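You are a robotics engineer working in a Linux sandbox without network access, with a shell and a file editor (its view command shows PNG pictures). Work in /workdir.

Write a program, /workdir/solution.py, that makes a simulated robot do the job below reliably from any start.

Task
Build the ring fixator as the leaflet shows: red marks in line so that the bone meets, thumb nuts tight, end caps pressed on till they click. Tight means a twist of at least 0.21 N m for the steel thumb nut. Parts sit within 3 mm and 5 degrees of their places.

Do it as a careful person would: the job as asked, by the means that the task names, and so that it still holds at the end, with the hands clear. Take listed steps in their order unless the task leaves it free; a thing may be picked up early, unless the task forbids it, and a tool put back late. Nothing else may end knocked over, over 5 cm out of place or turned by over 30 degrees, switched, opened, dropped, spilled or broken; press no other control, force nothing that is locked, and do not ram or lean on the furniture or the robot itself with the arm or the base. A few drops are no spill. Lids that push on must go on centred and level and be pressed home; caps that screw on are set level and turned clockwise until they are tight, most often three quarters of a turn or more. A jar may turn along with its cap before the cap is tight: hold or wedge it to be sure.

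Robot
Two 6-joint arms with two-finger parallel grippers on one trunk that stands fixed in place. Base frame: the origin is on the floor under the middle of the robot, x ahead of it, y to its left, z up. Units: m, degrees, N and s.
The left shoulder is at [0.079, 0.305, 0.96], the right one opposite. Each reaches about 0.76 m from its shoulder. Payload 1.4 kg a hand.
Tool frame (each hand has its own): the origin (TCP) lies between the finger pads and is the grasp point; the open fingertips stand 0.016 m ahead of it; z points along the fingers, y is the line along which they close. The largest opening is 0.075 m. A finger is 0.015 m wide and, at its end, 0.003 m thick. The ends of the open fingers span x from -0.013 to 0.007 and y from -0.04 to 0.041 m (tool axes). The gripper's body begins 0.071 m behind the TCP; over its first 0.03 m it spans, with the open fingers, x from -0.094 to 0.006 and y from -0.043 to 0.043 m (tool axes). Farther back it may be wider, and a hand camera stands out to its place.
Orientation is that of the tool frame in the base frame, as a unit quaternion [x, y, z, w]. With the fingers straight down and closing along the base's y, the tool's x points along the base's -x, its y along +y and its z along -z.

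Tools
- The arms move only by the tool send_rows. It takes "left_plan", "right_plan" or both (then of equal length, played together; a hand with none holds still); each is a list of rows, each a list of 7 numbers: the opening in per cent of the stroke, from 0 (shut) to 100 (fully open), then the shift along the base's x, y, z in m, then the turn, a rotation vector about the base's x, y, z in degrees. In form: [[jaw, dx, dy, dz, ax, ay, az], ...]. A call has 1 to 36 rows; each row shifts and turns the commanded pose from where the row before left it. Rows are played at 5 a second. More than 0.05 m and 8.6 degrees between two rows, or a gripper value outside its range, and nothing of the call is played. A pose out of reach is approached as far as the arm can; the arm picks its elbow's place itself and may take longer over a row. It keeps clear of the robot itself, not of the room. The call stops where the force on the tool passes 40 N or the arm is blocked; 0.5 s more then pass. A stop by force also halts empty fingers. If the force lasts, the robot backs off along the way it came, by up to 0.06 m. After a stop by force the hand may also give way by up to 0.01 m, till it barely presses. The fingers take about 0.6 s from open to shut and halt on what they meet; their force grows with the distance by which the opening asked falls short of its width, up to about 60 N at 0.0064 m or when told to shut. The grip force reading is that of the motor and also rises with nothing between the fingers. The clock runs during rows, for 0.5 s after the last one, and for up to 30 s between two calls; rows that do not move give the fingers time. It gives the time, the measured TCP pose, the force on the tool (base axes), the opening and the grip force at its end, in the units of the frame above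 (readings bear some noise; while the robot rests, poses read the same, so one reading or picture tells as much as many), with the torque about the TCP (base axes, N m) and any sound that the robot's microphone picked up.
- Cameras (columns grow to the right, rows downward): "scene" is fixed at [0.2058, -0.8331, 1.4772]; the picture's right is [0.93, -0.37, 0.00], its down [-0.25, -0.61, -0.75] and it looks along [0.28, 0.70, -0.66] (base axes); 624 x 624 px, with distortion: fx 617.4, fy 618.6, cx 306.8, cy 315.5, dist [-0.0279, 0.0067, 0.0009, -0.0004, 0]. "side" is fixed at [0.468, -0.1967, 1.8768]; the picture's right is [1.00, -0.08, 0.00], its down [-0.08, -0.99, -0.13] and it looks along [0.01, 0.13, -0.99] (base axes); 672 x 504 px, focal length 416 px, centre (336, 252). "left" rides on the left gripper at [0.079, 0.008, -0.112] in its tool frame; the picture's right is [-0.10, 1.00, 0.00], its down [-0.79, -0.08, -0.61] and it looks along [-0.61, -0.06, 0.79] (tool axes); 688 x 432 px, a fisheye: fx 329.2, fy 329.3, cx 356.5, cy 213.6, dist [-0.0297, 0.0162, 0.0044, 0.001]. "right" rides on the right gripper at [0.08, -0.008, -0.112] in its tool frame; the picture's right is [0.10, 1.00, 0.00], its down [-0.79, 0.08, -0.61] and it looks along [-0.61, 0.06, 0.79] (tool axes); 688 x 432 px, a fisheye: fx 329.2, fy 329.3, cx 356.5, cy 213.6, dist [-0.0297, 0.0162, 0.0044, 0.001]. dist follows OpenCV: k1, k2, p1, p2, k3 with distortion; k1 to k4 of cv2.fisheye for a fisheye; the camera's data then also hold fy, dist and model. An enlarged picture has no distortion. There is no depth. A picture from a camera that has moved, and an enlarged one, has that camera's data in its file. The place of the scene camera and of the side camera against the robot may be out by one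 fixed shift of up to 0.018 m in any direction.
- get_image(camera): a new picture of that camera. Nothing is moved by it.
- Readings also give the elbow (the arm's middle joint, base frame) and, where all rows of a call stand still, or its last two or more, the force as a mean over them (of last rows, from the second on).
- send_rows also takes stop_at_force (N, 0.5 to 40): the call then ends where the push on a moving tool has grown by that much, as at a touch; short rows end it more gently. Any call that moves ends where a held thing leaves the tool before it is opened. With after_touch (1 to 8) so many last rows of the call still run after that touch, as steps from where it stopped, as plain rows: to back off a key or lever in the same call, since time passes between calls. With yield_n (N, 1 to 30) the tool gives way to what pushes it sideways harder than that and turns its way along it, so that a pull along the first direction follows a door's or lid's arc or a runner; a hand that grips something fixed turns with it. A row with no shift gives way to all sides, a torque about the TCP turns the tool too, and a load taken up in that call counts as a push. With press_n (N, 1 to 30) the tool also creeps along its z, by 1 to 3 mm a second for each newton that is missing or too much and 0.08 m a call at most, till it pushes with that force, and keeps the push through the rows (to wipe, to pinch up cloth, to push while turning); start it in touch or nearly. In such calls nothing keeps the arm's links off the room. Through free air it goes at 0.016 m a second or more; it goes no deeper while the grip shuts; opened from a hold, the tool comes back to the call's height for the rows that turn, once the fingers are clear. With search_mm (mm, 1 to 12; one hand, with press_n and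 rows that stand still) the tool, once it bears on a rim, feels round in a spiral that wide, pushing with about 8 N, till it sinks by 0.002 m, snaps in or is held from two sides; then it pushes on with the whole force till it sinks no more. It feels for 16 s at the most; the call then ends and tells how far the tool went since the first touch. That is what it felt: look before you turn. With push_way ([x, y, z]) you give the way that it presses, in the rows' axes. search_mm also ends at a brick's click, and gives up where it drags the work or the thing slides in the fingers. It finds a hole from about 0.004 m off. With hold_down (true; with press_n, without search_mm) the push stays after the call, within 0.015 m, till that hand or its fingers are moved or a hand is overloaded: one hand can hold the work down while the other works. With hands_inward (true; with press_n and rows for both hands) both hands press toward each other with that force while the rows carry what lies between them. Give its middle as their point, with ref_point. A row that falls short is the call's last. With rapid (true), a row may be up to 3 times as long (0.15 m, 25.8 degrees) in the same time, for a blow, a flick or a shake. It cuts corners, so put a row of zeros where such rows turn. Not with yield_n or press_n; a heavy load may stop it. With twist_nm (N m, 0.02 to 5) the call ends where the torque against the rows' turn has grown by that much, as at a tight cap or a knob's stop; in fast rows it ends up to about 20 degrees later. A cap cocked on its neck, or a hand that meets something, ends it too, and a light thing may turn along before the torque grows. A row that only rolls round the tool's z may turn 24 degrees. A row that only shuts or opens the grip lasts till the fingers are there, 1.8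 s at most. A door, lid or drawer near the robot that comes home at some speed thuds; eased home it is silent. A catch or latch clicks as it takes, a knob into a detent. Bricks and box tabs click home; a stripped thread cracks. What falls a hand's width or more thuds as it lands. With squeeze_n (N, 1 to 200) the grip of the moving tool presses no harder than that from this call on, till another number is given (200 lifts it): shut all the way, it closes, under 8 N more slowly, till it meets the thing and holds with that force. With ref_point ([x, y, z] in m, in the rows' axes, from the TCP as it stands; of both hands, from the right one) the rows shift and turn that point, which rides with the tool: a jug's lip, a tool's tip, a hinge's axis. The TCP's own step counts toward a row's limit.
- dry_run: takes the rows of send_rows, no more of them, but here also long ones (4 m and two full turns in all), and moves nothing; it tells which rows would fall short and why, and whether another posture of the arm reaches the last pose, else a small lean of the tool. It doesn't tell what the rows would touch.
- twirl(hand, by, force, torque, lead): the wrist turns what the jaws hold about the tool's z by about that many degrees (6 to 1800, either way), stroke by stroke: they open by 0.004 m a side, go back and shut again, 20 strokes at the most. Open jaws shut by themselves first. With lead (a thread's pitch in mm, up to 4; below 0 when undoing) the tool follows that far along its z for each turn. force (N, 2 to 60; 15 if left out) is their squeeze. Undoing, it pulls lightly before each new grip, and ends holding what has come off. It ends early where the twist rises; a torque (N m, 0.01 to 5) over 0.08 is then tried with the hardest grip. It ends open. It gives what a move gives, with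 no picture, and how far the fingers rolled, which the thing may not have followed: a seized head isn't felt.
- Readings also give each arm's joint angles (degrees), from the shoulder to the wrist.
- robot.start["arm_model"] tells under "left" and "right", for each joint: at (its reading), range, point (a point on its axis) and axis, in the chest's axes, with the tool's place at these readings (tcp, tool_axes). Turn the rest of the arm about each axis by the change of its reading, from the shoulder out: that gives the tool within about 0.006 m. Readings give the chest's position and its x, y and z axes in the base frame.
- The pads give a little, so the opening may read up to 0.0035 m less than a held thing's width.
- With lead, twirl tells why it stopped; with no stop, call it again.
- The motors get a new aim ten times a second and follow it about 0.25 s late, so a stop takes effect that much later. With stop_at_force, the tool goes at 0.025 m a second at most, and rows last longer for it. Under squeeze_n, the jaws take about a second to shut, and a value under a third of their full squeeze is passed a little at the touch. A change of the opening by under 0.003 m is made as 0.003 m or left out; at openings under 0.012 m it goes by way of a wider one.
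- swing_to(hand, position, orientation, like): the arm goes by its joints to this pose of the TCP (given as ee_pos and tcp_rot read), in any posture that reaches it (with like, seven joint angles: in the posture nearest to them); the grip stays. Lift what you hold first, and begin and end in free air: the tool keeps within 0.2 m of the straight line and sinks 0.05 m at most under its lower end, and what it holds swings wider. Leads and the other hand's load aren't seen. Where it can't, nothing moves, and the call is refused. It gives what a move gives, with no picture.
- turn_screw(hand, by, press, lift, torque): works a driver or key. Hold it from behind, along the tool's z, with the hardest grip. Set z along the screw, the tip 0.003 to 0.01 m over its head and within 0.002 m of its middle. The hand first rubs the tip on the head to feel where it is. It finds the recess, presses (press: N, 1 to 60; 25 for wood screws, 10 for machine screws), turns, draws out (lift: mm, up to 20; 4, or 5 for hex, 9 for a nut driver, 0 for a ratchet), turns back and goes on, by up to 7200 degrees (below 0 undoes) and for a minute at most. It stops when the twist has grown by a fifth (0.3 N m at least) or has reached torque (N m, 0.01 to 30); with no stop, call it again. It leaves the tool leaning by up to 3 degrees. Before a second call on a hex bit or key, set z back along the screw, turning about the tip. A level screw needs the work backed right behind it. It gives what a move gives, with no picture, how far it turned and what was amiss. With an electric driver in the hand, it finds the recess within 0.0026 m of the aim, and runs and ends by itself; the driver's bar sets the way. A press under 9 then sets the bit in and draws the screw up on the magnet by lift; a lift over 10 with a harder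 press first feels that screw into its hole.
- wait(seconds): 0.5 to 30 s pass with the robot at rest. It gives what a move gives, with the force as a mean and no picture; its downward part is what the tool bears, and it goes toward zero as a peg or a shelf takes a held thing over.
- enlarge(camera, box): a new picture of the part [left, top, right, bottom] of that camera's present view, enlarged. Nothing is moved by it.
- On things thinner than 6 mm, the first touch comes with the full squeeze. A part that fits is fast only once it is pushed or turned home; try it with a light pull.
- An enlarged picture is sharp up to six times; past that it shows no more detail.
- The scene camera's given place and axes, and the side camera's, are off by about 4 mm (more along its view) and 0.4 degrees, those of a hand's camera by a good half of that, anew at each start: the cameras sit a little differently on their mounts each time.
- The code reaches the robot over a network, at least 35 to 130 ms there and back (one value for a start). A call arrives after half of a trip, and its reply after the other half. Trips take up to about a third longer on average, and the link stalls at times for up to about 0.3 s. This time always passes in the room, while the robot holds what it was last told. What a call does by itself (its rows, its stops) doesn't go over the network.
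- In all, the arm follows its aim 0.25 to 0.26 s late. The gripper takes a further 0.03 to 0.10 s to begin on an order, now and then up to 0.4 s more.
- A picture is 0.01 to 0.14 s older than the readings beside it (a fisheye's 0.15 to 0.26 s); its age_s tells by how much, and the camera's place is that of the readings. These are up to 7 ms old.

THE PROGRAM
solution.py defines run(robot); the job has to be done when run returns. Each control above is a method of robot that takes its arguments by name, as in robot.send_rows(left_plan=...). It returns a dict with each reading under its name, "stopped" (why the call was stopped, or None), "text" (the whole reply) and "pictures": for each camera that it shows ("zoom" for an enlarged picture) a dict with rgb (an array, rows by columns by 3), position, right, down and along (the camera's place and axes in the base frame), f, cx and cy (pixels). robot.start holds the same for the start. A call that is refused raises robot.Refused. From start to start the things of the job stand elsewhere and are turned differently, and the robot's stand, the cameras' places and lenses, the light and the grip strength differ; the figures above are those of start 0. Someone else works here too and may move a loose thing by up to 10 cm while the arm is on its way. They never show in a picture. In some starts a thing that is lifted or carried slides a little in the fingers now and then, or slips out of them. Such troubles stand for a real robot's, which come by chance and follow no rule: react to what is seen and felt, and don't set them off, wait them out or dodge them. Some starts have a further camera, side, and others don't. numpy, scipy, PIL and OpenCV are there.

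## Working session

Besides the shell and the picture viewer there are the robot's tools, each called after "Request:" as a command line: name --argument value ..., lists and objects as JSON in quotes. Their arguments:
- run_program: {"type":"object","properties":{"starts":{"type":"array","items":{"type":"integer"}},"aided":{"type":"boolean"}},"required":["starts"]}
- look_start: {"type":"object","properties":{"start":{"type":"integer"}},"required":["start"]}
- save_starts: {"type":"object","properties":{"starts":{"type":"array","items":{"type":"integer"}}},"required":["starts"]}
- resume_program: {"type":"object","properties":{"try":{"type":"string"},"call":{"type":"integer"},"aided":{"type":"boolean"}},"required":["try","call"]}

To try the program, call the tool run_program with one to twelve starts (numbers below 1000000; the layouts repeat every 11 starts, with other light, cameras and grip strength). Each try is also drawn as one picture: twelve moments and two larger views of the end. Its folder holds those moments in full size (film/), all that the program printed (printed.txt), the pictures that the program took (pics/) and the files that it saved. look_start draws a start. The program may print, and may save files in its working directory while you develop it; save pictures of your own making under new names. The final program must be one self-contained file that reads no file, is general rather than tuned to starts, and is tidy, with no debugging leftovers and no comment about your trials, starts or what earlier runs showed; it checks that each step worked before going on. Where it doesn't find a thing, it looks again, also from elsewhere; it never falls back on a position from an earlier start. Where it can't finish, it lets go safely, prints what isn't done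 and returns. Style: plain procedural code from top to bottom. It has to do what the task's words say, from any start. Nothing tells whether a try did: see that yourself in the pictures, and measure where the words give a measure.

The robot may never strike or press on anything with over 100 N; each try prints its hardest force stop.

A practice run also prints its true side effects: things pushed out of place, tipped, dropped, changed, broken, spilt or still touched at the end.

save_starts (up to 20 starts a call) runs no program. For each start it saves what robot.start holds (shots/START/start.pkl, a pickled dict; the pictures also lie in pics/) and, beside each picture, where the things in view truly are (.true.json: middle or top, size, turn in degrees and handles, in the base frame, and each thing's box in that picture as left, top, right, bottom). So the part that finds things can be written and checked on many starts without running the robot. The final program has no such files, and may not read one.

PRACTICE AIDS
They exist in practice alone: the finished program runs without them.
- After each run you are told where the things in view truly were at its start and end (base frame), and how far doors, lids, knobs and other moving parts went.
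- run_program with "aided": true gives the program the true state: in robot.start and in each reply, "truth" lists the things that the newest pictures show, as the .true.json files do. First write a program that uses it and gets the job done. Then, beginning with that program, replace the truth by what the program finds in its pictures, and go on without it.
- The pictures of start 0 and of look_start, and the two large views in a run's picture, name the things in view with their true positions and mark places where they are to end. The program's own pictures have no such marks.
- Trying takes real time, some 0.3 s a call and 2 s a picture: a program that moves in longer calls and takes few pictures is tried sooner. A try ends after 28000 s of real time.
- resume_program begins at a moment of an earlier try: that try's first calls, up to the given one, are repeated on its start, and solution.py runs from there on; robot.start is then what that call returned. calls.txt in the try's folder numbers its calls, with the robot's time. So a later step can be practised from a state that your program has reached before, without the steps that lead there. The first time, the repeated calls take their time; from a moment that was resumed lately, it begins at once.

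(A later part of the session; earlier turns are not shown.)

```bash
cd /workdir && cat src/70_handle*
```

```text
# ---------------------------------------------------------------- picking up

def blocks_of(kind, T):
    """A part as convex blocks, a little larger than it is."""
    part = PARTS[kind]
    if 'ring' not in kind:
        return [outline_of(T, part['r'] + 0.002, -0.001, part['height'])]
    cuts = [[polar(r, a, z) for r in (0.0485, 0.072) for z in (-0.0005, RING_T + 0.0005)] for a in np.arange(25) * np.pi / 12]
    return [apply(T, a + b) for a, b in zip(cuts, cuts[1:])] + [outline_of(T, part['width'] / 2 + 0.002, -part['hang'], part['height'])]


def picture_of(job, arm, kind, T, margin):
    part = PARTS[kind]
    return photo(job, arm, outline_of(T, part['r'] + margin, -margin, part['height'] + margin))


def is_hidden(job, thing, eye):
    """Whether other things stand between the eye and most of this part."""
    points, blocked = obstacles(job, thing), []
    for p in apply(thing['pose'], np.linspace(0, UP * PARTS[thing['kind']]['height'], 5)):
        along = (points - p)[:, :2] @ (eye - p)[:2] / ((eye - p)[:2] ** 2).sum()
        off = points - p - along[:, None] * (eye - p)
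        blocked.append(((along > 0) & (along < 1) & (np.hypot(*off[:, :2].T) < 0.004) & (off[:, 2] > 0)).any())
    return np.mean(blocked) > 0.5


def locate(job, arm, thing, margin):
    """Measures a part's pose anew, if it is within margin of where it was last seen and nothing hides it."""
    kind, T = thing['kind'], thing['pose']
    pic = picture_of(job, arm, kind, T, margin)
    T, share = match(pic, kind, [T], pic['f'] * margin / np.linalg.norm(T[:3, 3] - pic['pose'][:3, 3]), 0.005)
    if share >= (0.6 if is_upright(T) else 0.5) and colour_share(pic, kind, T) >= (0.5 if share < 0.85 else 0.2):
        thing.update(pose=T, share=1.0)
    elif not is_hidden(job, thing, pic['pose'][:3, 3]):
        raise Unseen('the %s is not where it was' % kind)


def check_hold(job, arm):
    """Measures how the part sits in the fingers, in which it may have slid or turned."""
    kind, held = arm['load']['kind'], arm['held']
    pic = picture_of(job, arm, kind, tool(arm) @ held, 0.009)
    pic['covered'][:] = 0
    cover(pic, [apply(pic['tool'], b) for b in gripper_blocks(arm['opening'] - 0.003)[:-1]])
    best, (rolls, enough) = (None, 0.55), (range(-9, 10, 3), 0.8) if 'ring' in kind else ([0], 0.88)
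    for pitch, roll in sorted(itertools.product(range(-16, 17, 4), rolls), key=np.linalg.norm):
        T = pic['tool'] @ upright(GRIP_POINT) @ twist([0, 0, 0, 0, pitch * DEG, roll * DEG]) @ upright(-GRIP_POINT) @ held
        T, _ = slide(pic, T, part_edges(kind), int(pic['f'] * 0.09), (0.98, 0.99, 1, 1.01, 1.02))
        T, share = fit_part(pic, kind, T, [0.002] * 3 + [0.03, 0.03, free_turn(kind, 0.05)], (8, 8, 5, 3, 2, 2))
        best = max(best, (T, share - 0.004 * np.hypot(pitch, roll)), key=lambda found: found[1])
        if share > enough:
            break
    if best[0] is None:
        raise Unseen('the %s does not show in the fingers' % kind)
    arm['held'] = inv(pic['tool']) @ best[0]


def check_room(job, way, known):
    """Sees whether the hand can still get at a part that has turned out not to be at its known pose."""
    thing = way['thing']
    kind, part, T = thing['kind'], PARTS[thing['kind']], thing['pose']
    T = shifted(T, UP * max(0, job['table'] - outline_of(T, part['r'], 0, part['height'])[:, 2].min()))
    if np.linalg.norm(untwist(inv(known) @ T)[:5] * [1, 1, 1, 0.05, 0.05]) > 0.007:
        costs = gripping_costs(job, way['arm'], kind, lowered(T, way['lower']), way['tilt'], obstacles(job, thing))
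        if costs[np.abs(HEADINGS - way['pick']) < (4 if is_plumb(known) else 20) * DEG].min() == np.inf:
            thing.update(pose=T, measured=True)
            raise Mishap('the %s has been shifted' % kind)


def grasp(job, way, gape=GAPE):
    """Takes hold of a part, after a look from above it and another from between the fingers."""
    def target():
        return grip_on(kind, lowered(thing['pose'], way['lower']), way['pick'], way['tilt'])

    arm, thing, kind = way['arm'], way['thing'], way['thing']['kind']
    part, job['site'] = PARTS[kind], thing['pose']
    arm['jaw'] = part['width'] + gape + 0.006
    travel(job, arm, shifted(target(), UP * 0.04))
    locate(job, arm, thing, 0.018)
    check_room(job, way, job['site'])
    arm['jaw'] = part['width'] + gape
    straddle(job, arm, target())
    known = thing['pose']
    with contextlib.suppress(Unseen):
        locate(job, arm, thing, 0.005)
    check_room(job, way, known)
    if np.linalg.norm(apply(tool(arm), GRIP_POINT) - apply(target(), GRIP_POINT)) > 0.0018:
        settle(job, arm, target(), 0.001, 0.001)
    held = inv(tool(arm)) @ thing['pose']
    held[1, 3] -= apply(held, UP * (part['grip'] - way['lower']))[1]
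    set_jaw(job, arm, 0, 1, squeeze_n=200)
    if abs(arm['opening'] + 0.0017 - part['width']) > 0.005:
        raise Mishap('the fingers did not close on the %s' % kind)
    arm.update(held=held, load=thing, heard='')


def pick_up(job, way):
    arm, thing = way['arm'], way['thing']
    thing['pose'] = way['start']
    grasp(job, way)
    note_place(job, thing)
    glide(job, arm, shifted(tool(arm), UP * (0.025 + PARTS[thing['kind']]['hang'])), 0.012, rest=0)


def held_at(arm, T, heading):
    """The pose T for the held part; any but a ring is spun about its own axis to give the hand that heading."""
    if 'ring' in arm['load']['kind']:
        return T
    wanted, given = polar(1, heading + np.pi / 2) @ T[:3, :3], arm['held'][1, :3]
    return T @ upright([0, 0, 0], np.arctan2(wanted[1], wanted[0]) - np.arctan2(given[1], given[0]))


def let_go(job, arm, width):
    """Eases the hand's push, opens and goes up."""
    T = tool(arm)
    glide(job, arm, T, rest=0)
    arm.update(held=None, load=None)
    set_jaw(job, arm, width, 4)
    rise = max(0.01, job['table'] + ROD_TOP + 0.025 - T[2, 3]) if apart(T, job['base']) < 0.1 else 0.03
    glide(job, arm, shifted(T, UP * rise), 0.015, rest=0)


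# ---------------------------------------------------------------- putting on the rods

def rods_edges(job):
    """The model of what still shows of the rods."""
    tops = [max([BASE_RING_Z] + [PARTS[t['kind']]['seat'] + (RING_T if t['rod'] is None else PARTS[t['kind']]['height'])
                                for t in job['things'] if t['placed'] and t['rod'] in (None, rod)]) for rod in range(3)]
    return combined([lambda eye, p=p, top=top: rod_edges(eye, p, top) for p, top in zip(RODS, tops) if top < ROD_TOP - 0.005], bone_of(job))


def bone_of(job):
    """Radius and top of the bone as far as it is built."""
    rings = [PARTS[t['kind']] for t in job['things'] if t['placed'] and t['rod'] is None]
    return max([(0.012, BASE_RING_Z + 0.012)] + [(part['width'] / 2, part['seat'] + part['height']) for part in rings])


def frame_edges(job):
    """The model of the fixator's top storey: the last ring, what sits on it, and the rods."""
    placed = [t for t in job['things'] if t['placed']]
    floor = max([BASE_RING_Z - RING_T] + [PARTS[t['kind']]['seat'] for t in placed if t['rod'] is None])
    models = [raised(ring_edges, UP * floor), rods_edges(job)]
    for t in placed:
        if PARTS[t['kind']]['seat'] > floor and t['kind'] != 'thumb nut':
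            models.append(raised(part_edges(t['kind']), RODS[t['rod']] + UP * PARTS[t['kind']]['seat']))
    return combined(models, bone_of(job))


def sight_frame(job, pic):
    """The fixator's pose as this picture has it, or None."""
    frame, spread = frame_edges(job), [0.003] * 3 + [0.002] * 3
    starts = job['base'], slide(pic, job['base'], frame, 30, (0.99, 1, 1.01))[0]
    T, share = max((fit(pic, T, frame, spread, (8, 5, 3, 2)) for T in starts), key=lambda found: found[1])
    T, _ = fit(pic, T, rods_edges(job), [0.0005] * 3 + [0.002] * 3, (3, 2, 2))
    return T if share > 0.5 else None


def line_up(job, way, rod):
    """Brings the held part just over the tip of its rod; gives the part's pose for when it is level with that tip."""
    arm, kind = way['arm'], way['thing']['kind']
    place = UP * ROD_TOP + (0 if rod is None else RODS[rod])
    mouth = held_at(arm, job['base'] @ upright(place), way['place'])
    on_base = inv(job['base']) @ mouth
    above = shifted(mouth, UP * 0.014) @ inv(arm['held'])
    if apart(tool(arm), above) > 0.02:
        travel(job, arm, above)
    else:
        glide(job, arm, above, rest=2)
    check_hold(job, arm)
    for _ in range(4):
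        settle(job, arm, shifted(mouth, UP * 0.004) @ inv(arm['held']), 0.0008, 0.002, 3)
        with contextlib.suppress(Unseen):
            check_hold(job, arm)
        pic = photo(job, arm, apply(job['base'], np.vstack([RODS + UP * z for z in (0.13, ROD_TOP)])), 20)
        cover(pic, blocks_of(kind, pic['tool'] @ arm['held']))
        seen = sight_frame(job, pic)
        mouth = mouth if seen is None else seen @ on_base
        off = inv(mouth) @ tool(arm) @ arm['held']
        miss = np.hypot(*off[:2, 3]) + (rod is None) * 0.06 * abs(yaw_of(off))
        if miss < 0.0009:
            break
    if miss > 0.004:
        raise Mishap('the %s cannot be brought over its place' % kind)
    return mouth


def depth_on(arm, mouth):
    """Where the held part is, seen from the rod's tip."""
    return (tool(arm) @ arm['held'])[:3, 3] - mouth[:3, 3]


def push_down(arm, mouth, d, force, sideways=0):
    return command(arm, shifted(mouth, d) @ inv(arm['held']), sideways - UP * force)


def find_hole(job, arm, mouth):
    """Presses the part lightly on the tip and, if need be, rubs it to and fro there until it sinks; tells whether it is on."""
    play(job, arm, [push_down(arm, mouth, UP * z, f) for z, f in ((0.002, 0), (0, 0), (-0.001, 0.6), (-0.001, 1.2), (-0.001, 1.8), (-0.001, 1.8))])
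    d, rub = depth_on(arm, mouth), 0.5
    for k in range(16):
        if d[2] < -0.004 or np.hypot(*d[:2]) > 0.006:
            break
        goal = polar(0.0015 + 0.0001 * k, 0.76 * np.pi * k, d[2] - 0.001)
        toward = unit((goal - d) * [1, 1, 0])
        play(job, arm, [push_down(arm, mouth, d + s * (goal - d), 2.5, s * rub * toward) for s in (0.33, 0.67, 1, 1)])
        d = depth_on(arm, mouth)
        rub = np.clip(rub + 400 * (goal - d) @ toward, 0, 5)
    return d[2] < -0.004 and np.hypot(*d[:2]) < 0.006


def slide_down(job, arm, mouth, depth):
    """Guides the part down its rod, step by step as it follows, and harder where it sticks."""
    line, stalls = depth_on(arm, mouth) * [1, 1, 0], 0
    while stalls < 3:
        z = depth_on(arm, mouth)[2]
        if z < 0.001 - depth:
            break
        step = min(0.016, depth + z)
        play(job, arm, [push_down(arm, mouth, line + UP * (z - k * step), 0.6 + stalls) for k in (0.25, 0.5, 0.75, 1)])
        stalls = stalls + 1 if z - depth_on(arm, mouth)[2] < 0.25 * step else 0


def put_on(job, way, rod):
    """Threads the held part on its rod, takes it down as far as the hand can go, and lets go once it is surely on."""
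    arm, kind = way['arm'], way['thing']['kind']
    part = PARTS[kind]
    depth = ROD_TOP - part['seat'] - way['drop'] - part.get('rest', 0)
    for _ in range(4):
        mouth = line_up(job, way, rod)
        if find_hole(job, arm, mouth):
            slide_down(job, arm, mouth, depth)
            d = depth_on(arm, mouth)
            if -d[2] > min(depth - 0.004, 0.025) and np.hypot(*d[:2]) < 0.008:
                if kind == 'end cap':
                    press_cap(job, arm, mouth)
                let_go(job, arm, part['width'] + EASE)
                return
        glide(job, arm, shifted(tool(arm), UP * (0.012 - depth_on(arm, mouth)[2])), 0.008, rest=0)
    raise Mishap('the %s does not go on' % kind)


def height_on_rod(job, arm, kind, rod):
    """How far over its seat a part of this kind is on the rod, as the hand's camera shows it just now, or None."""
    part, edges = PARTS[kind], part_edges(kind)
    pic = photo(job, arm, outline_of(job['base'], 0.07, max(part['seat'] - 0.045, 0.02), ROD_TOP + 0.006), 10)
    seen = sight_frame(job, pic)
    seat = (job['base'] if seen is None else seen) @ inv(job['base']) @ seat_of(job, kind, rod)
    if rod is not None:
        pic = picture_of(job, arm, kind, seat, 0.012) if part['height'] < 0.02 else pic
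    starts = [T for z in np.arange(0, ROD_TOP - part['seat'], 0.001) for T in variants(kind, shifted(seat, UP * z))]
    start = max(starts, key=lambda T: agreement(pic, T, edges))
    T, share = fit(pic, start, edges, [0.0004, 0.0004, 0.002, 0.005, 0.005, free_turn(kind, 0.03)], (5, 3, 2, 2))
    return T[2, 3] - seat[2, 3] if share > 0.55 and colour_share(pic, kind, T) > 0.5 else None


def inspect(job, arm, kind, rod, heading):
    """Looks, from several sides if need be, how far over its seat the part is on the rod; None if it is not there."""
    target, heights = apply(seat_of(job, kind, rod), UP * PARTS[kind]['height'] / 2), []
    for aside, steep in ((0, 32), (35, 40), (-35, 40), (70, 30), (-70, 30)):
        if look_at(job, arm, target, heading + aside * DEG, steep, 0.24):
            z = height_on_rod(job, arm, kind, rod)
            heights += [] if z is None else [z]
            if heights and (heights[-1] < PARTS[kind].get('rest', 0) + 0.002 or len(heights) > 1):
                break
    return min(heights, default=None)


# ---------------------------------------------------------------- end caps and thumb nuts

def has_clicked(arm):
    return any(sound in arm['heard'] for sound in ('snap', 'click'))


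def bears_pull(job, arm, mouth):
    """Tells whether the held cap stays down under a light pull."""
    d = depth_on(arm, mouth)
    for pull in (1, 2, 3, 4, 0):
        play(job, arm, [push_down(arm, mouth, d, -pull)] * 2)
        if depth_on(arm, mouth)[2] - d[2] > 0.003:
            glide(job, arm, tool(arm))
            return False
    return True


def press_cap(job, arm, mouth):
    """Presses the held cap down, harder and harder, until it clicks; if no click is heard, it has to bear a pull."""
    force = 2
    while force < 29 and not has_clicked(arm):
        z = depth_on(arm, mouth)[2]
        play(job, arm, [push_down(arm, mouth, UP * z, force + more) for more in (1.5, 3, 3)])
        force += 3
    z = depth_on(arm, mouth)[2]
    play(job, arm, [push_down(arm, mouth, UP * z, f) for f in np.linspace(force, 0, 8)])
    if not has_clicked(arm) and not bears_pull(job, arm, mouth):
        raise Mishap('the end cap does not click home')
    arm['load']['fast'] = True


def widest_swing(job, nut, rod):
    """The arm, its tilt and the first and last heading for the longest stroke round this nut."""
    p, points, best = apply(seat_of(job, 'thumb nut', rod), UP * NUT_GRIP), obstacles(job, nut), (0,)
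    for arm, tilt in itertools.product(job['arms'].values(), TILTS):
        free = lowest_grip(job, p, tilt, PARTS['thumb nut']['width'] + GAPE, points) <= p[2]
        free &= reach(job, arm, p, p + UP * 0.045, tilt) > 9 * DEG
        ends = np.flatnonzero(np.diff(np.r_[0, free & (np.abs(HEADINGS) < 125 * DEG), 0])).reshape(-1, 2)
        for i, j in ends:
            worth = HEADINGS[j - 1] - HEADINGS[i] - 0.5 * abs(tilt - 35 * DEG)
            if worth > best[0]:
                best = worth, arm, tilt, HEADINGS[j - 1] - 2 * DEG, HEADINGS[i] + 2 * DEG
    if best[0] < 20 * DEG:
        raise Unfinished('there is no room to turn the thumb nut')
    return best[1:]


def swing(job, arm, p, tilt, first, last, push=0.0, rest=0):
    """Turns the hand about the upright line through p, from one heading to the other."""
    headings = np.linspace(first, last, int(abs(last - first) / (8 * DEG)) + 2)[1:].tolist() + [last] * rest
    play(job, arm, [command(arm, grip_pose(p, heading, tilt), -UP * push) for heading in headings])


def stroke(job, arm, p, tilt, first, last, bears):
    """Turns the gripped nut, in small steps once it bears, until the twist is high enough; gives the heading reached and the twists felt."""
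    heading, twists = first, [0, 0]
    while heading > last + DEG and np.median(twists[-3:]) < AIM_NM:
        bears = bears or twists[-1] > SEATED_NM
        step = 4 * DEG if bears else (first - last) / np.ceil((first - last) / (45 * DEG))
        swing(job, arm, p, tilt, heading, max(heading - step, last), 1.5, 3 * bears)
        heading = max(heading - step, last)
        twists.append(arm['torque'][2])
    return heading, twists


def tighten(job, nut, rod):
    """Screws the nut down stroke by stroke, with the hardest grip once it bears, until it is tight."""
    part = PARTS['thumb nut']
    arm, tilt, first, last = widest_swing(job, nut, rod)
    arm['jaw'] = part['width'] + GAPE
    p, lowest = apply(nut['pose'], UP * NUT_GRIP), job['table'] + part['seat'] + NUT_GRIP
    travel(job, arm, grip_pose(p + UP * 0.035, first, tilt))
    straddle(job, arm, grip_pose(p, first, tilt))
    peaks, bears = [0], False
    for _ in range(int(9 * 2 * np.pi / (first - last)) + 6):
        set_jaw(job, arm, 0, 1, squeeze_n=200 if bears else 50)
        if abs(arm['opening'] + 0.0015 - part['width']) > 0.004:
            raise Mishap('the fingers did not close on the thumb nut')
        heading, twists = stroke(job, arm, p, tilt, first, last, bears)
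        peaks.append(max(np.median(twists[i:i + 3]) for i in range(len(twists) - 2)))
        if peaks[-1] >= AIM_NM or min(peaks[-3:]) >= TIGHT_NM:
            nut['fast'] = True
            let_go(job, arm, part['width'] + GAPE)
            return
        bears = max(peaks[-1], twists[-1]) > SEATED_NM
        arm['jaw'] = part['width'] + GAPE
        swing(job, arm, p, tilt, heading, heading, rest=2)
        p[2] = max(p[2] - PITCH * (first - last) / (2 * np.pi), lowest)
        swing(job, arm, p, tilt, heading, first, rest=1)
    raise Mishap('the thumb nut does not get tight')
```

```bash
cd /workdir && cat src/80_main* src/50_plan*
```

```text
# ---------------------------------------------------------------- setting parts aside

def free_spots(job, near):
    """The bare spots that are well clear of the fixator, the stands and wherever parts have been; the nearest first."""
    taken = [(job['base'], 0.14)] + [(T, 0.12) for T in job['stands']] + [(T, 0.055) for T in job['used']]
    spots = [upright([x, y, job['table']]) for x, y in sorted(job['bare'])]
    return sorted((spot for spot in spots if all(apart(spot, T) > r for T, r in taken)), key=lambda spot: apart(spot, near))[:30]


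def standing_places(job, thing):
    """Where a part may be stood: a ring on an empty stand, any other on the table."""
    if 'ring' not in thing['kind']:
        return free_spots(job, thing['pose'])
    rings = [other['pose'] for other in job['things'] if 'ring' in other['kind'] and other is not thing and not other['placed']]
    empty = [T for T in job['stands'] if all(apart(T, ring) > 0.14 for ring in rings)]
    return [T @ upright([0, 0, 0], a * DEG) for T in empty for a in (0, -30, 30, -60, 60, -90, 90, 180)]


def lying_places(job, thing, rod):
    """Where a part may be laid, or tipped from upside down, so that it is easy to take it on from there, and what that will cost."""
    kind, part, points, places = thing['kind'], PARTS[thing['kind']], obstacles(job, thing), []
    onward = [(arm, min(placing_costs(job, arm, kind, rod, 60 * DEG, points)[0].min(), 3 * EASY)) for arm in job['arms'].values()]
    for spot, a in itertools.product(free_spots(job, thing['pose']), np.arange(12) * np.pi / 6):
        lying, tipped = (on_side(kind, spot[:3, 3] + UP * (part['r'] + z), a, lean * DEG) for z, lean in ((0, 90), (0.002, 100)))
        cost = min(gripping_costs(job, arm, kind, lying, 60 * DEG, points).min() + rest for arm, rest in onward)
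        places.append((tipped if is_plumb(thing['pose']) else lying, cost))
    return sorted(places, key=lambda place: place[1])[:12]


def set_down(job, arm, goal, heading):
    """Puts the held part down at goal."""
    thing, T = arm['load'], held_at(arm, goal, heading)
    job['site'] = T
    travel(job, arm, shifted(T, UP * (0.02 + PARTS[thing['kind']]['hang'])) @ inv(arm['held']))
    with contextlib.suppress(Unseen):
        check_hold(job, arm)
    settle(job, arm, shifted(T, UP * 0.004) @ inv(arm['held']), 0.001, 0.002, 2)
    slide_down(job, arm, T, 0.004)
    thing['pose'] = pose(T[:3, :3], (tool(arm) @ arm['held'])[:3, 3])
    job['used'].append(thing['pose'])
    let_go(job, arm, PARTS[thing['kind']]['width'] + GAPE)


def put_aside(job, arm):
    """Stands the held part on a free spot; a ring, or a part that cannot be stood as it is held, goes back to where it was."""
    thing = arm['load']
    tilt, points = np.arctan2(-arm['held'][0, 2], -arm['held'][2, 2]), obstacles(job, thing)
    for T in ([] if 'ring' in thing['kind'] else free_spots(job, thing['pose'])) + [thing['pose']]:
        costs = gripping_costs(job, arm, thing['kind'], T, tilt, points)
        if costs.min() < 10:
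            break
    set_down(job, arm, T, HEADINGS[costs.argmin()])


def way_to_stand(job, things, rod):
    """The easiest way to stand one of these things where a hand can take it on to its place, or None."""
    others = dict(job, things=[thing for thing in job['things'] if thing is not things[0]])
    ways = [(T, way_to_rod(others, [dict(things[0], pose=T)], rod)) for T in standing_places(job, things[0])]
    return way_to_spot(job, things, [(T, way['cost']) for T, way in ways if way is not None])


def way_to_clear(job, things, rod):
    """A way to get a toppled one of these things into the open, or else to get a neighbour out of the way, or None."""
    def gap(other):
        return min(apart(other['pose'], thing['pose']) for thing in things)

    others = [thing for thing in job['things'] if not thing['placed'] and 'ring' not in thing['kind'] and gap(thing) < 0.14]
    for thing in sorted(others, key=gap):
        if not is_upright(thing['pose']):
            way = way_to_spot(job, [thing], lying_places(job, thing, rod))
        else:
            way = gap(thing) > 0 and way_to_spot(job, [thing], [(T, 0) for T in standing_places(job, thing)], TILTS)
        if way:
            return way
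    return None


def empty_hands(job):
    """Leaves a held part on its rod if it is there, else puts it aside; opens hands that are shut."""
    for arm, _ in itertools.product(job['arms'].values(), range(3)):
        try:
            if arm['load'] is not None:
                T = tool(arm) @ arm['held']
                if apart(T, job['base']) > 0.07 or T[2, 3] > job['table'] + ROD_TOP - 0.004:
                    put_aside(job, arm)
            if arm['jaw'] == 0:
                let_go(job, arm, arm['opening'] + GAPE)
        except Mishap as mishap:
            print('While freeing the hands, %s.' % mishap)


# ---------------------------------------------------------------- the job

def find_way(job, kind, rod):
    """A way to bring a part of this kind to its place; where there is no easy one, parts are first moved about on the table."""
    unsearched = list(FRONT_STRIP)
    if not loose(job, kind):
        survey(job, job['base'][:3, 3])
    if not loose(job, kind):
        raise Unfinished('no %s is to be found' % kind)
    for _ in range(8):
        way = way_to_rod(job, loose(job, kind), rod)
        if way is not None and (way['cost'] <= EASY or rod is None):
            return way
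        move = way_to_stand(job, loose(job, kind), rod)
        if way is not None and (move is None or move['cost'] > min(way['cost'], 1.5 * EASY)):
            return way
        move = move or way_to_clear(job, loose(job, kind), rod)
        if move is None and not unsearched:
            break
        if move is None:
            while unsearched:
                look_over(job, np.r_[unsearched.pop(), job['table'] + 0.02], 0, 62)
        else:
            pick_up(job, move)
            set_down(job, move['arm'], move['goal'], move['place'])
    job['site'] = loose(job, kind)[0]['pose']
    job['failed'].append(job['site'])
    raise Mishap('no hand can bring the %s to its place' % kind)


def recover(job, mishap):
    """Notes what has failed, and frees the hands; gives the place of the hand at the time."""
    print('Trying again: %s.' % mishap)
    job['failed'].append(tool(job['busy']))
    empty_hands(job)
    return job['failed'][-1]


def bring(job, kind, rod):
    """Gets a part of this kind on the rod; gives the way it came and how far over its seat it is."""
    for _ in range(12):
        way, hand = None, job['base']
        try:
            way = find_way(job, kind, rod)
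            pick_up(job, way)
            put_on(job, way, rod)
        except Mishap as mishap:
            hand = recover(job, mishap)
        z = inspect(job, way['arm'], kind, rod, way['place']) if way is not None and apart(hand, job['base']) < 0.12 else None
        if z is not None:
            return way, z
        look_again(job, job['site'])
    raise Unfinished('no %s could be put on' % kind)


def press_home(job, thing, rod):
    """Takes hold of a part that is on its rod but not home, and pushes it down."""
    part, points, best = PARTS[thing['kind']], obstacles(job, thing), (np.inf,)
    for arm, tilt in itertools.product(job['arms'].values(), TILTS):
        costs, drops = placing_costs(job, arm, thing['kind'], rod, tilt, points)
        costs = costs + 0.15 * abs(tilt / DEG - 35) + 1000 * drops
        if costs.min() < best[0]:
            best = costs.min(), arm, tilt, HEADINGS[costs.argmin()], drops[costs.argmin()]
    if best[0] == np.inf:
        raise Unfinished('the %s is stuck out of reach' % thing['kind'])
    _, arm, tilt, heading, drop = best
    grasp(job, dict(arm=arm, thing=thing, pick=heading, tilt=tilt, lower=0), EASE + 0.002)
    mouth = upright(np.r_[thing['pose'][:2, 3], job['table'] + ROD_TOP], yaw_of(thing['pose']))
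    slide_down(job, arm, mouth, ROD_TOP - part['seat'] - drop - part.get('rest', 0))
    if thing['kind'] == 'end cap':
        press_cap(job, arm, mouth)
    let_go(job, arm, part['width'] + EASE)


def install(job, kind, rod):
    """Brings a part to its seat, makes it fast if it is a nut or cap, and sees that it is so."""
    way, z = bring(job, kind, rod)
    for _ in range(8):
        thing = way['thing']
        if z < 0.002 and thing['fast']:
            thing.update(placed=True, rod=rod, pose=seat_of(job, kind, rod))
            return
        thing['pose'] = shifted(seat_of(job, kind, rod), UP * z)
        try:
            if kind == 'thumb nut' and z < PARTS[kind]['rest'] + 0.003:
                tighten(job, thing, rod)
            else:
                press_home(job, thing, rod)
        except Mishap as mishap:
            recover(job, mishap)
        if apart(thing['pose'], job['base']) > 0.08:
            way, z = bring(job, kind, rod)
        elif (z := inspect(job, way['arm'], kind, rod, way['place'])) is None:
            break
    raise Unfinished('the %s does not go home' % kind)


def build(job, steps):
    for arm in job['arms'].values():
        calibrate(job, arm)
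    survey(job, tool(job['arms']['right'])[:3, 3])
    while steps:
        install(job, *steps[0])
        steps.pop(0)


def run(robot):
    job = new_job(robot)
    steps = [(kind, rod) for kind in PARTS for rod in ([None] if 'ring' in kind else range(3))]
    try:
        build(job, steps)
        print('The fixator is built.')
    except (Unfinished, Mishap, robot.Refused) as trouble:
        print('Stopped: %s. Not done: %s.' % (trouble, ', '.join(kind for kind, _ in steps)))
        empty_hands(job)
    for arm in job['arms'].values():
        try:
            park(job, arm)
        except Mishap as mishap:
            print('While clearing the hands, %s.' % mishap)


# ---------------------------------------------------------------- room for the hand

CAMERA_BLOCKS = [np.array([[0.088, y, -0.123] + rotv([0, -37 * DEG, 0]) @ [x, 0, z]
                           for x in (-0.013, 0.013) for y in (-0.021, 0.021) for z in (-0.014, 0.014)]),
                 np.array([[x, y + s * x / 10, z] for x in (-0.016, 0.088) for y, s in ((-0.006, -1), (0.006, 1)) for z in (-0.11, -0.128)])]
CELL, MAP_ORIGIN, MAP_SHAPE = 0.002, np.array([-0.25, -0.1]), (231, 101)
HEADINGS = np.arange(-150, 151, 3) * DEG
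TILTS, ANY_TILTS = np.arange(15, 66, 5) * DEG, np.arange(-150, 156, 5) * DEG
GAPE, EASE = 0.014, 0.007
EASY = 18
UNDERSIDES = {}


def underside(tilt, opening):
    """A map of how high the hand's underside is over its grip point, with a margin all round; heading along the first axis."""
    key = round(tilt, 3), round(opening, 3)
    if key not in UNDERSIDES:
        cells = MAP_ORIGIN + CELL * np.indices(MAP_SHAPE).reshape(2, -1).T
        heights = np.ones(len(cells))
        for block in gripper_blocks(opening) + CAMERA_BLOCKS:
            planes = ConvexHull(apply(grip_pose(np.zeros(3), 0.0, tilt + 1e-3) @ twist([0, 0, 0, 1e-3, 0, 0]), block)).equations
            z = -(cells @ planes[:, :2].T + planes[:, 3] - 0.001) / np.where(np.abs(planes[:, 2]) < 1e-9, 1e-9, planes[:, 2])
            low, high = z[:, planes[:, 2] <= -1e-9].max(1), z[:, planes[:, 2] > -1e-9].min(1)
            heights = np.where(low <= high, np.minimum(heights, low), heights)
        heights = cv2.erode(heights.reshape(MAP_SHAPE), cv2.getStructuringElement(cv2.MORPH_ELLIPSE, (3, 3)))
        UNDERSIDES[key] = np.pad(heights[1:-1, 1:-1] - 0.002, 1, constant_values=1)
    return UNDERSIDES[key]


def disc(r, z, r_in=0.0):
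    """Points that cover a disc or ring."""
    radii = np.linspace(r_in, r, int((r - r_in) / 0.007) + 2)
    return np.vstack([polar(s, np.linspace(0, 2 * np.pi, int(s * 1400) + 2), z) for s in radii])


def tops(thing):
    part = PARTS[thing['kind']]
    if 'ring' in thing['kind']:
        bolts = [disc(0.005, 0.0115) + polar(0.06, a * DEG) for a in part['bolts']]
        points = [disc(0.07, RING_T, 0.05), disc(part['width'] / 2, part['height'])] + bolts
    else:
        points = [disc(part['r'], z) for z in np.linspace(part['height'], 0, 1 if is_upright(thing['pose']) else 12)]
    return apply(thing['pose'], np.vstack(points))


def obstacles(job, but=None):
    """Points on the tops of everything that is on the table."""
    points = [apply(job['base'], np.vstack([disc(ROD_R, ROD_TOP) + rod for rod in RODS] + [disc(0.071, BASE_RING_Z + 0.006, 0.05)]))]
    points += [tops(thing) for thing in job['things'] if thing is not but]
    points += [apply(T, disc(0.075, 0, 0.045)) for T in job['stands']] + [apply(T, disc(PEG_R, PEG_TOP)) for T in job['pegs']]
    return np.vstack(points)


def lowest_grip(job, p, tilt, opening, points):
    """For each heading, how low the grip point may come over the place p."""
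    d = points[np.hypot(*(points - p)[:, :2].T) < 0.26] - np.r_[p[:2], 0]
    d = np.vstack([d, [0, 0, -9]])
    c, s = np.cos(HEADINGS)[:, None], np.sin(HEADINGS)[:, None]
    i = np.clip(np.rint((c * d[:, 0] + s * d[:, 1] - MAP_ORIGIN[0]) / CELL).astype(int), 0, MAP_SHAPE[0] - 1)
    j = np.clip(np.rint((c * d[:, 1] - s * d[:, 0] - MAP_ORIGIN[1]) / CELL).astype(int), 0, MAP_SHAPE[1] - 1)
    under = underside(tilt, opening)
    return np.maximum((d[:, 2] - under[i, j]).max(1), job['table'] + TRAY_T - min(under[:90].min(), under[150:].min()))


def wrist_is_clear(job, arm, T):
    """For an array of poses: whether the wrist's motor keeps off the rods and the table."""
    q = ik(arm, T)
    pitch = q[:, 1:4].sum(1)
    X = T[:, :3, 3] - T[:, :3, :3] @ WRIST_TO_TCP + MOTOR_OUT[:, None, None] * polar(-np.cos(pitch), q[:, 0], np.sin(pitch))
    over_rod = np.linalg.norm((X[:, :, None] - apply(job['base'], RODS))[..., :2], axis=3).min(2) < MOTOR_R
    return (X[..., 2] - MOTOR_R > job['table'] + np.where(over_rod, ROD_TOP, TRAY_T)).all(0)


def reach(job, arm, low, high, tilt):
    """The arm's least leeway on the way from a low place to a high one, for each heading."""
    low, high = grip_pose(low, HEADINGS, tilt), grip_pose(high, HEADINGS, tilt)
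    return np.where(wrist_is_clear(job, arm, low), np.minimum(leeway(arm, low), leeway(arm, high)), 0)


def seat_of(job, kind, rod):
    """The pose in which a part is to end; rings have no rod of their own."""
    return job['base'] @ upright((0 if rod is None else RODS[rod]) + UP * PARTS[kind]['seat'])


def strain(job, p, leeways):
    """A cost for each heading at p: for joints near their limits, for a hand that comes from behind, and for what has failed there."""
    costs = 2 * np.maximum(15 - leeways / DEG, 0) - 0.03 * np.minimum(leeways / DEG, 40) + 0.2 * np.maximum(np.abs(HEADINGS) / DEG - 100, 0)
    for T in job['failed']:
        costs += 4 * (apart(T, upright(p)) < 0.025) * (polar(1, HEADINGS + np.pi / 2) @ T[:3, 1] > 0.9)
    return np.where(leeways > 0, costs, np.inf)


def cramped(free):
    """A cost for headings that lie next to blocked ones."""
    return sum(1.0 - np.minimum(np.roll(free, k), np.roll(free, -k)) for k in (1, 2, 3))


def grip_place(kind, T):
    """Where a part at T is gripped; a thin one that lies is gripped a little high, to keep the fingertips off the table."""
    lift = 0.004 * (abs(T[2, 2]) < 0.7 and PARTS[kind]['r'] < 0.01)
    return apply(upside_down(kind, T) if T[2, 2] < -0.7 else T, UP * PARTS[kind]['grip']) + UP * lift


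def lowered(T, by):
    """The pose to aim at in order to grip a part at T so much nearer to its foot."""
    return T @ upright(-UP * by)


def grip_on(kind, T, heading, tilt):
    """The tool's pose on a part at T, with that tilt against the part's axis; a leaning part is taken along its lean."""
    lean, toward = lean_of(T)
    if is_plumb(T):
        lean, toward = np.round(lean / np.pi) * np.pi, heading
    heading, tilt = (toward, tilt - lean) if np.cos(heading - toward) > 0 else (toward + np.pi, tilt + lean)
    return grip_pose(grip_place(kind, T), heading, tilt)


def gripping_costs(job, arm, kind, T, tilt, points):
    """For each heading, the cost of having the hand on a part at T."""
    p, (lean, toward), costs = grip_place(kind, T), lean_of(T), np.full(len(HEADINGS), np.inf)
    for side in (1,) if is_plumb(T) else (1, -1):
        slant, fits = wrap(tilt - side * lean), is_plumb(T) | (side * np.cos(HEADINGS - toward) >= np.cos(1.51 * DEG))
        if -42 * DEG < slant < 66 * DEG and fits.any():
            slant = np.round(slant / DEG) * DEG
            free = lowest_grip(job, p, slant, PARTS[kind]['width'] + GAPE, points) <= p[2]
            costs = np.where(free & fits, strain(job, p, reach(job, arm, p, p + UP * 0.04, slant)) + cramped(free), costs)
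    return costs


def placing_costs(job, arm, kind, rod, tilt, points):
    """For each heading: its cost, and how far above its seat the part has to be let go."""
    part = PARTS[kind]
    p = apply(seat_of(job, kind, rod), UP * part['grip'])
    drops = np.maximum(lowest_grip(job, p, tilt, part['width'] + EASE, points) - p[2], 0)
    travel_on_rod = ROD_TOP - part['seat']
    leeways = reach(job, arm, p + UP * drops[:, None], p + UP * (travel_on_rod + 0.015), tilt)
    costs = strain(job, p, leeways) + part['care'] * drops + cramped(drops < drops.min() + 0.01)
    return np.where(drops < max(travel_on_rod - 0.02, 1e-4), costs, np.inf), drops


def grips(job, things, tilts):
    """All ways of getting hold of one of these things; a lying tube may be taken by either end, a spacer also by its middle."""
    for thing in things:
        kind, points, poses, lowers = thing['kind'], obstacles(job, thing), [thing['pose']], [0]
        if kind in TUBES and not is_upright(thing['pose']):
            poses.append(upside_down(kind, thing['pose']))
            lowers += [PARTS[kind]['grip'] - PARTS[kind]['height'] / 2] * ('spacer' in kind)
        for T, lower, arm, tilt in itertools.product(poses, lowers, job['arms'].values(), tilts):
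            picks = gripping_costs(job, arm, kind, lowered(T, lower), tilt, points) + 200 * lower
            if picks.min() < np.inf:
                yield dict(thing=thing, start=T, lower=lower, arm=arm, tilt=tilt, picks=picks, points=points)


def completed(way, goal, places, drops=np.zeros(len(HEADINGS))):
    """The way with the best headings for taking the part and for bringing it to goal; a ring has to come to goal's turn as well."""
    kind, costs = way['thing']['kind'], way['picks'][:, None] + places
    if 'ring' in kind:
        costs[np.abs(wrap(HEADINGS[:, None] - HEADINGS - yaw_of(way['start']) + yaw_of(goal))) > 1.51 * DEG] = np.inf
    i, j = np.unravel_index(costs.argmin(), costs.shape)
    slant = np.arccos(-grip_on(kind, way['start'], HEADINGS[i], way['tilt'])[2, 2])
    return dict(way, goal=goal, pick=HEADINGS[i], place=HEADINGS[j], drop=drops[j], cost=costs[i, j] + 0.15 * abs(slant / DEG - 35))


def easiest(ways):
    return min((way for way in ways if way['cost'] < np.inf), key=lambda way: way['cost'], default=None)


def way_to_rod(job, things, rod):
    """The easiest way to bring one of these things to its place with one hand, or None."""
    kind = things[0]['kind']
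    return easiest(completed(way, seat_of(job, kind, rod), *placing_costs(job, way['arm'], kind, rod, way['tilt'], way['points']))
                   for way in grips(job, things, TILTS) if not way['lower'])


def way_to_spot(job, things, goals, tilts=ANY_TILTS):
    """The easiest way to move one of these things to one of the goals, each a pose and the cost of going on from there, or None."""
    kind = things[0]['kind']
    return easiest(completed(way, T, onward + gripping_costs(job, way['arm'], kind, lowered(T, way['lower']), way['tilt'], way['points']))
                   for way in grips(job, things, tilts) for T, onward in goals)
```

```bash
cd /workdir && cat src/30_cam* rec.py t104.py t107.py t108.py t103.py d.py ed.py
```

```text
# ---------------------------------------------------------------- cameras

def camera_pose(pic):
    u, _, v = np.linalg.svd(np.array([pic['right'], pic['down'], pic['along']], float).T)
    return pose(u @ v, pic['position'])


def to_pixels(pic, X):
    """X: points in the camera's axes."""
    x, y, z = X[..., 0], X[..., 1], X[..., 2]
    if pic.get('model') == 'fisheye':
        k = pic['dist']
        r = np.hypot(x, y) + 1e-12
        t = np.minimum(np.arctan2(r, z), 1.5)
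        t2 = t * t
        s = t * (1 + t2 * (k[0] + t2 * (k[1] + t2 * (k[2] + t2 * k[3])))) / r
    else:
        s = 1 / np.maximum(z, 1e-3)
    return np.stack([pic['cx'] + pic['f'] * x * s, pic['cy'] + pic.get('fy', pic['f']) * y * s], -1)


def project(pic, X):
    return to_pixels(pic, apply(inv(pic['pose']), X))


def inside(pic, uv, margin=2):
    height, width = pic['rgb'].shape[:2]
    return (uv[..., 0] > margin) & (uv[..., 1] > margin) & (uv[..., 0] < width - 1 - margin) & (uv[..., 1] < height - 1 - margin)


def sample(image, uv):
    flat = np.asarray(uv, np.float32).reshape(-1, 1, 2)
    values = [cv2.remap(image, flat[i:i + 30000], None, cv2.INTER_LINEAR, borderMode=cv2.BORDER_REPLICATE) for i in range(0, len(flat), 30000)]
    return np.concatenate(values).reshape(uv.shape[:-1] + image.shape[2:])


def gripper_blocks(opening):
    """The fingers, body, motor and camera as convex blocks: their corners in the tool's axes."""
    blocks = []
    for side in (-1, 1):
        cuts = [[[x, side * (opening / 2 + y), z] for x in (back, 0.006) for y in (0, thick)] for z, back, thick in FINGER_CUTS]
        blocks += [a + b for a, b in zip(cuts, cuts[1:])]
    wide = max(0.043, opening / 2 + 0.028)
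    blocks.append([[x, y, z] for x in (-0.095, 0.008) for y in (-wide, wide) for z in (-0.058, -0.08)])
    blocks.append([polar(0.03, a, z) - [WRIST_TO_TCP[0], 0, 0] for a in np.arange(12) * np.pi / 6 for z in (-0.08, -0.21)])
    return [np.array(b) for b in blocks]


def cover(pic, blocks):
    """Marks the blocks (corners in the base frame) as parts of the picture that show nothing of use."""
    for block in blocks:
        X = apply(inv(pic['pose']), block)
        X = X[X[:, 2] > 0.01]
        if len(X) > 2:
            between = (X[:, None] + X[None]).reshape(-1, 3) / 2
            cv2.fillConvexPoly(pic['covered'], cv2.convexHull(np.clip(to_pixels(pic, between), -9000, 9000).astype(np.int32)), 1)


def prepare(arm, pic):
    """Adds the camera's true pose, a smoothed copy and the part that grippers hide."""
    pic = dict(pic, read=camera_pose(pic) @ inv(arm['mount']))
    pic['tool'] = true_pose(arm, pic['read'])
    pic['pose'] = pic['tool'] @ mount(arm)
    pic['soft'] = cv2.GaussianBlur(np.sqrt(pic['rgb'].astype(np.float32) / 255 + 0.02), (0, 0), 0.8)
    pic['covered'] = np.zeros(pic['rgb'].shape[:2], np.uint8)
    cover(pic, [apply(pic['tool'], b) for b in gripper_blocks(arm['opening'])[:-1]])
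    grow = 2 * int(pic['f'] * arm['doubt']) + 1
    pic['covered'] = cv2.dilate(pic['covered'], cv2.getStructuringElement(cv2.MORPH_ELLIPSE, (grow, grow)))
    return pic


def photo(job, arm, X=None, spare=12):
    """A picture from the hand's camera: all of its view, or enlarged to the points X."""
    if X is None:
        return prepare(arm, job['robot'].get_image(camera=arm['hand'])['pictures'][arm['hand']])
    height, width = arm['lens']['rgb'].shape[:2]
    uv = to_pixels(arm['lens'], apply(inv(tool(arm) @ mount(arm)), X)).reshape(-1, 2)
    uv = np.clip(uv, 0, [width, height])
    half = int(np.clip(np.ptp(uv, axis=0).max() / 2 + spare, 58, height / 2))
    u, v = np.clip((uv.min(0) + uv.max(0)) / 2, half, [width - half, height - half]).astype(int).tolist()
    reply = job['robot'].enlarge(camera=arm['hand'], box=[u - half, v - half, u + half, v + half])
    return prepare(arm, reply['pictures']['zoom'])
from t103 import *
def which(job,p):
    def bad(arm):
        q=ik(arm,camera_pose(p)@inv(arm['mount'])); return np.linalg.norm(p['position'][:2]-arm['root'][:2])
    return job['arms'][p['hand']]
def rebuild(run,s):
    """Calibration from a clean try's own pictures."""
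    r=Fake(); r.start=load('shots/%d/start.pkl'%s); job=new_job(r); best=[]
    for f in glob.glob('shots/%d/pics/*.true.json'%s):
        t=json.load(open(f))['things']
        if len(t)>len(best): best=t
    base,things=truth_things(best); job['base']=base; job['truth']=things
    fs=[f for f in pics(run) if not os.path.basename(f).startswith('000')][:34]; hand='left'; S={'left':[],'right':[]}
    for f in fs:
        if f.endswith('right.png'): hand='right'
        arm=job['arms'][hand]; arm['opening']=0.075
        if not f.endswith('zoom.png'):
            pic=prepare(arm,rd(f)); g=base_guesses(pic,base[:3,3],0.16); continue
        if len(S[hand])>=10: continue
        pic=prepare(arm,rd(f)); found=sight_base(pic,(g if len(S[hand])<2 else [])+[job['base']],0.6)
        if found is not None:
            S[hand].append((pic['read'],0.0,inv(pic['pose'])@found)); learn_errors(job,arm,S[hand],True)
    for arm in job['arms'].values(): arm['doubt']=0.012; arm['opening']=0.04
    print(run,{h:len(v) for h,v in S.items()}); job['robot']=None
    return job
def picture(job,run,n,hand,opening=0.04):
    arm=job['arms'][hand]; arm['opening']=opening; return prepare(arm,rd('%s/pics/%03d_zoom.png'%(run,n)))
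if __name__=='__main__':
    for s in (124,128,135): pickle.dump(rebuild('runs/042_start%d'%s,s),open('tmp/job%d.pkl'%s,'wb'))
    print([ (t['name']) for f in glob.glob('shots/135/pics/*side.true.json') for t in json.load(open(f))['things']])
from rec import *
job=load('tmp/job128.pkl'); run='runs/042_start128'
for n in (66,69,99):
    pic=picture(job,run,n,'right',0.075); c=np.array([0.56,-0.44,0.76])
    for kind in ('collar','thumb nut','end cap'):
        G=standing_guesses(job,pic,kind,c,0.16); out=[]
        for poses in G:
            T,s=match(pic,kind,poses,12,0.002)
            d=min(apart(T,t['pose']) for t in job['truth'] if t['kind']==kind)
            if d<0.01 or s>0.55: out.append((round(d*1000),round(float(s),2),round(float(colour_share(pic,kind,T)),2)))
        print(n,kind,len(G),out)
from rec import *
def state(s):
    job=load('tmp/job%d.pkl'%s); things=[]
    for t in job['truth']:
        if 'ring' in t['kind']: job['stands'].append(t['pose'].copy())
        if 'spacer' in t['kind']: job['pegs'].append(t['pose'].copy())
        job['used'].append(t['pose'])
    for kind in PARTS:
        for rod in ([None] if 'ring' in kind else range(3)):
            if kind=='end cap' or (kind=='thumb nut' and rod==2): continue
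            things.append(dict(kind=kind,pose=seat_of(job,kind,rod),placed=True,rod=rod,share=1,fast=True))
    things+=[dict(t,share=0.95,fast=False) for t in job['truth'] if t['kind']=='end cap']
    job['things']=things; job['failed']=[upright([0.3,0.3,0.9])]
    return job
CASES=((124,[0.514,-0.347,0.753],(1493,1491,1468,1417,1415)),(135,[0.554,-0.222,0.752],(1393,1368,1366,1362,1327)))
def show(t): return (t['kind'],round(float(t['share']),2),middle_of(t['kind'],t['pose']).round(3).tolist(),(np.array(lean_of(t['pose']))/DEG).round().tolist())
if __name__=='__main__':
  for s,P,ns in CASES:
    job=state(s); run='runs/042_start%d'%s
    for n in ns:
        pic=picture(job,run,n,'right',0.042); c=np.r_[P[:2],0.76]; t0=time.time()
        a=[t for t in spot(job,pic,c,0.16) if t['kind']!='end cap']; t1=time.time(); b=spot_on_edge(job,pic,'thumb nut',c)
        print(s,n,[show(t) for t in a],'|',[show(t) for t in b],round(t1-t0,1),round(time.time()-t1,1),flush=True)
from t107 import *
ims=[]; kind='thumb nut'
for s,P,ns in CASES:
    job=state(s); run='runs/042_start%d'%s
    for n in ns:
        pic=picture(job,run,n,'right',0.042); res=[]
        for lean,a in [(180,0),(0,0)]+[(l,a) for l in (155,25) for a in range(0,360,45)]:
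            T,sh=lay_model(pic,kind,[on_side(kind,np.array(P),a*DEG,lean*DEG)],20,0.004)
            res.append((sh+2*agreement(pic,T,nut_edges),sh,agreement(pic,T,nut_edges),colour_share(pic,kind,T),lean,a,T))
        res.sort(key=lambda r:-r[0])
        print(s,n,['%.2f sh %.2f ag %.2f col %.2f from %d %d to %s'%(r[:6]+((np.array(lean_of(r[6]))/DEG).round(),)) for r in res[:3]],'whole %.2f'%in_full_view(pic,nut_edges,res[0][6]))
        T=res[0][6]; u,v=project(pic,np.array([P]))[0].astype(int); h=int(pic['f']*0.03/np.linalg.norm(pic['pose'][:3,3]-P)); k=4
        im=draw(pic,T,nut_edges,k=k); im=cv2.copyMakeBorder(im,h*k,h*k,h*k,h*k,0)[v*k:(v+2*h)*k,u*k:(u+2*h)*k]; ims.append(cv2.resize(im,(340,340),interpolation=cv2.INTER_AREA))
grid(ims,5)
from d import *
import sys
def pics(run): return sorted(glob.glob(run+'/pics/*.png'),key=lambda f:int(os.path.basename(f).split('_')[0]))
def rd(f):
    p={k:(np.array(v) if isinstance(v,list) else v) for k,v in json.load(open(f[:-4]+'.json')).items()}
    p['rgb']=np.array(Image.open(f).convert('RGB')); return p
if __name__=='__main__':
  ims=[]
  for run,P in (('runs/042_start124',[0.514,-0.347,0.753]),('runs/042_start135',[0.554,-0.222,0.752])):
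    n=0
    for f in pics(run)[::-1]:
        p=rd(f); p['pose']=camera_pose(p); uv=project(p,np.array([P]))
        if inside(p,uv,120)[0] and n<6 and (n==0 or np.linalg.norm(p['position']-last)>0.05):
            u,v=uv[0].astype(int); h=int(p['f']*0.07/np.linalg.norm(p['position']-P)); last=p['position']
            im=cv2.copyMakeBorder(p['rgb'],h,h,h,h,cv2.BORDER_CONSTANT)[v:v+2*h,u:u+2*h]; im=cv2.resize(im,(300,300),interpolation=cv2.INTER_CUBIC)
            cv2.putText(im,os.path.basename(f)[:-4],(2,14),0,0.5,(255,255,0)); ims.append(im); n+=1
  grid(ims,6)
import build as B_,pickle,json,glob,time,os
exec(compile(B_.source(),'all.py','exec')); open('/workdir/all.py','w').write(B_.source())
from mont import mont
from PIL import Image
np.set_printoptions(precision=4, suppress=True, linewidth=200)
def load(f): return pickle.load(open(f,'rb'))
class Fake: pass
KIND={'short spacer':'short spacer','long spacer':'long spacer','blue fixator ring':'blue ring','gold fixator ring':'gold ring','steel collar':'collar','steel thumb nut':'thumb nut','end cap':'end cap'}
def truth_things(tr):
    out=[]; base=None
    for t in tr:
        c=np.array(t['centre'])
        if t['name']=='fixator base': base=upright([c[0],c[1],t['foot_top_z'][0]],(t['yaw']+90)*DEG); continue
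        if t['name'] not in KIND: continue
        k=KIND[t['name']]; z=t['foot_top_z'][0]+PARTS[k]['hang']
        out.append(dict(kind=k,pose=upright([c[0],c[1],z],(t['yaw']+90)*DEG),placed=False,rod=None))
    for k in ('thumb nut','end cap'):
        L=[t for t in out if t['kind']==k]; C=[t for t in out if t['kind']=='collar']
        if len(L)==2 and len(C)==3: out.append(dict(kind=k,pose=shifted(L[1]['pose'],C[2]['pose'][:3,3]-C[1]['pose'][:3,3]),placed=False,rod=None))
    return base,out
def truth_job(s):
    r=Fake(); r.start=load('shots/%d/start.pkl'%s); job=new_job(r); best=[]
    for f in glob.glob('shots/%d/pics/*.true.json'%s):
        t=json.load(open(f))['things']
        if len(t)>len(best): best=t
    job['base'],job['things']=truth_things(best); job['table']=0.74
    job['stands']=[t['pose'].copy() for t in job['things'] if 'ring' in t['kind']]
    return job
def lp(f):
    pic,job,extra=load(f)
    if 'png' in pic: pic['rgb']=cv2.imdecode(pic['png'],-1); pic['covered']=cv2.imdecode(pic['cov'],-1)
    pic['soft']=cv2.GaussianBlur(np.sqrt(pic['rgb'].astype(np.float32)/255+0.02),(0,0),0.8)
    return pic,job,extra
def draw(pic,T,edges,im=None,col=(255,0,255),k=1):
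    im=cv2.resize(pic['rgb'],None,fx=k,fy=k,interpolation=cv2.INTER_CUBIC) if im is None else im
    X,uv,n=image_edges(pic,inv(pic['pose'])@T,edges)
    for u,v in uv: cv2.circle(im,(int(round(((u+.5)*k-.5)*16)),int(round(((v+.5)*k-.5)*16))),14,col,-1,cv2.LINE_AA,4)
    return im
def outline(pic,im=None):
    im=pic['rgb'].copy() if im is None else im
    cv2.drawContours(im,cv2.findContours(pic['covered'],cv2.RETR_LIST,cv2.CHAIN_APPROX_NONE)[0],-1,(0,255,255),1); return im
def grid(ims,cols,f='tmp/m.png',scale=1):
    h=max(i.shape[0] for i in ims); w=max(i.shape[1] for i in ims); rows=-(-len(ims)//cols)
    o=np.zeros((rows*h,cols*w,3),np.uint8)
    for k,i in enumerate(ims): o[k//cols*h:k//cols*h+i.shape[0],k%cols*w:k%cols*w+i.shape[1]]=i
    if scale!=1: o=cv2.resize(o,None,fx=scale,fy=scale,interpolation=cv2.INTER_AREA)
    Image.fromarray(o).save(f)
def unsoft(v): return np.uint8(np.clip(v**2-0.02,0,1)*255)
class Replay:
    """Plays a try's replies back, whatever is asked."""
    Refused=KeyError
    def __init__(s,run):
        s.run=run; s.log=load(run+'/log.pkl'); s.i=0
        s.files=sorted(f for f in glob.glob(run+'/pics/*.png') if not os.path.basename(f).startswith('000')); s.k=0
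        s.start=load(run+'/start.pkl') if os.path.exists(run+'/start.pkl') else None
    def pic(s,f):
        p={k:(np.array(v) if isinstance(v,list) else v) for k,v in json.load(open(f[:-4]+'.json')).items()}
        p['rgb']=np.array(Image.open(f).convert('RGB')); return p
    def __getattr__(s,name):
        def call(**kw):
            n,nm,k,r=s.log[s.i]; s.i+=1
            assert nm==name,(n,nm,name)
            r=dict(r)
            if name in('get_image','enlarge'):
                f=s.files[s.k]; s.k+=1; r['pictures']={os.path.basename(f)[4:-4]:s.pic(f)}
            return r
        return call
import re
def sub(f, a, b, n=1):
    s = open('src/' + f).read()
    assert s.count(a) >= 1, (f, a)
    assert n != 1 or s.count(a) == 1, (f, a, s.count(a))
    open('src/' + f, 'w').write(s.replace(a, b))
def func(f, name, new):
    s = open('src/' + f).read()
    m = re.search(r'^def %s\(.*?(?=\n\n\n|\Z)' % name, s, re.S | re.M)
    assert m, (f, name)
    if new: s = s[:m.start()] + new.strip('\n') + ('\n' if m.end() == len(s) else '') + s[m.end():]
    else: s = s[:m.start()] + s[m.end() + 3:] if m.end() < len(s) else s[:m.start() - 2]
    open('src/' + f, 'w').write(s)
```

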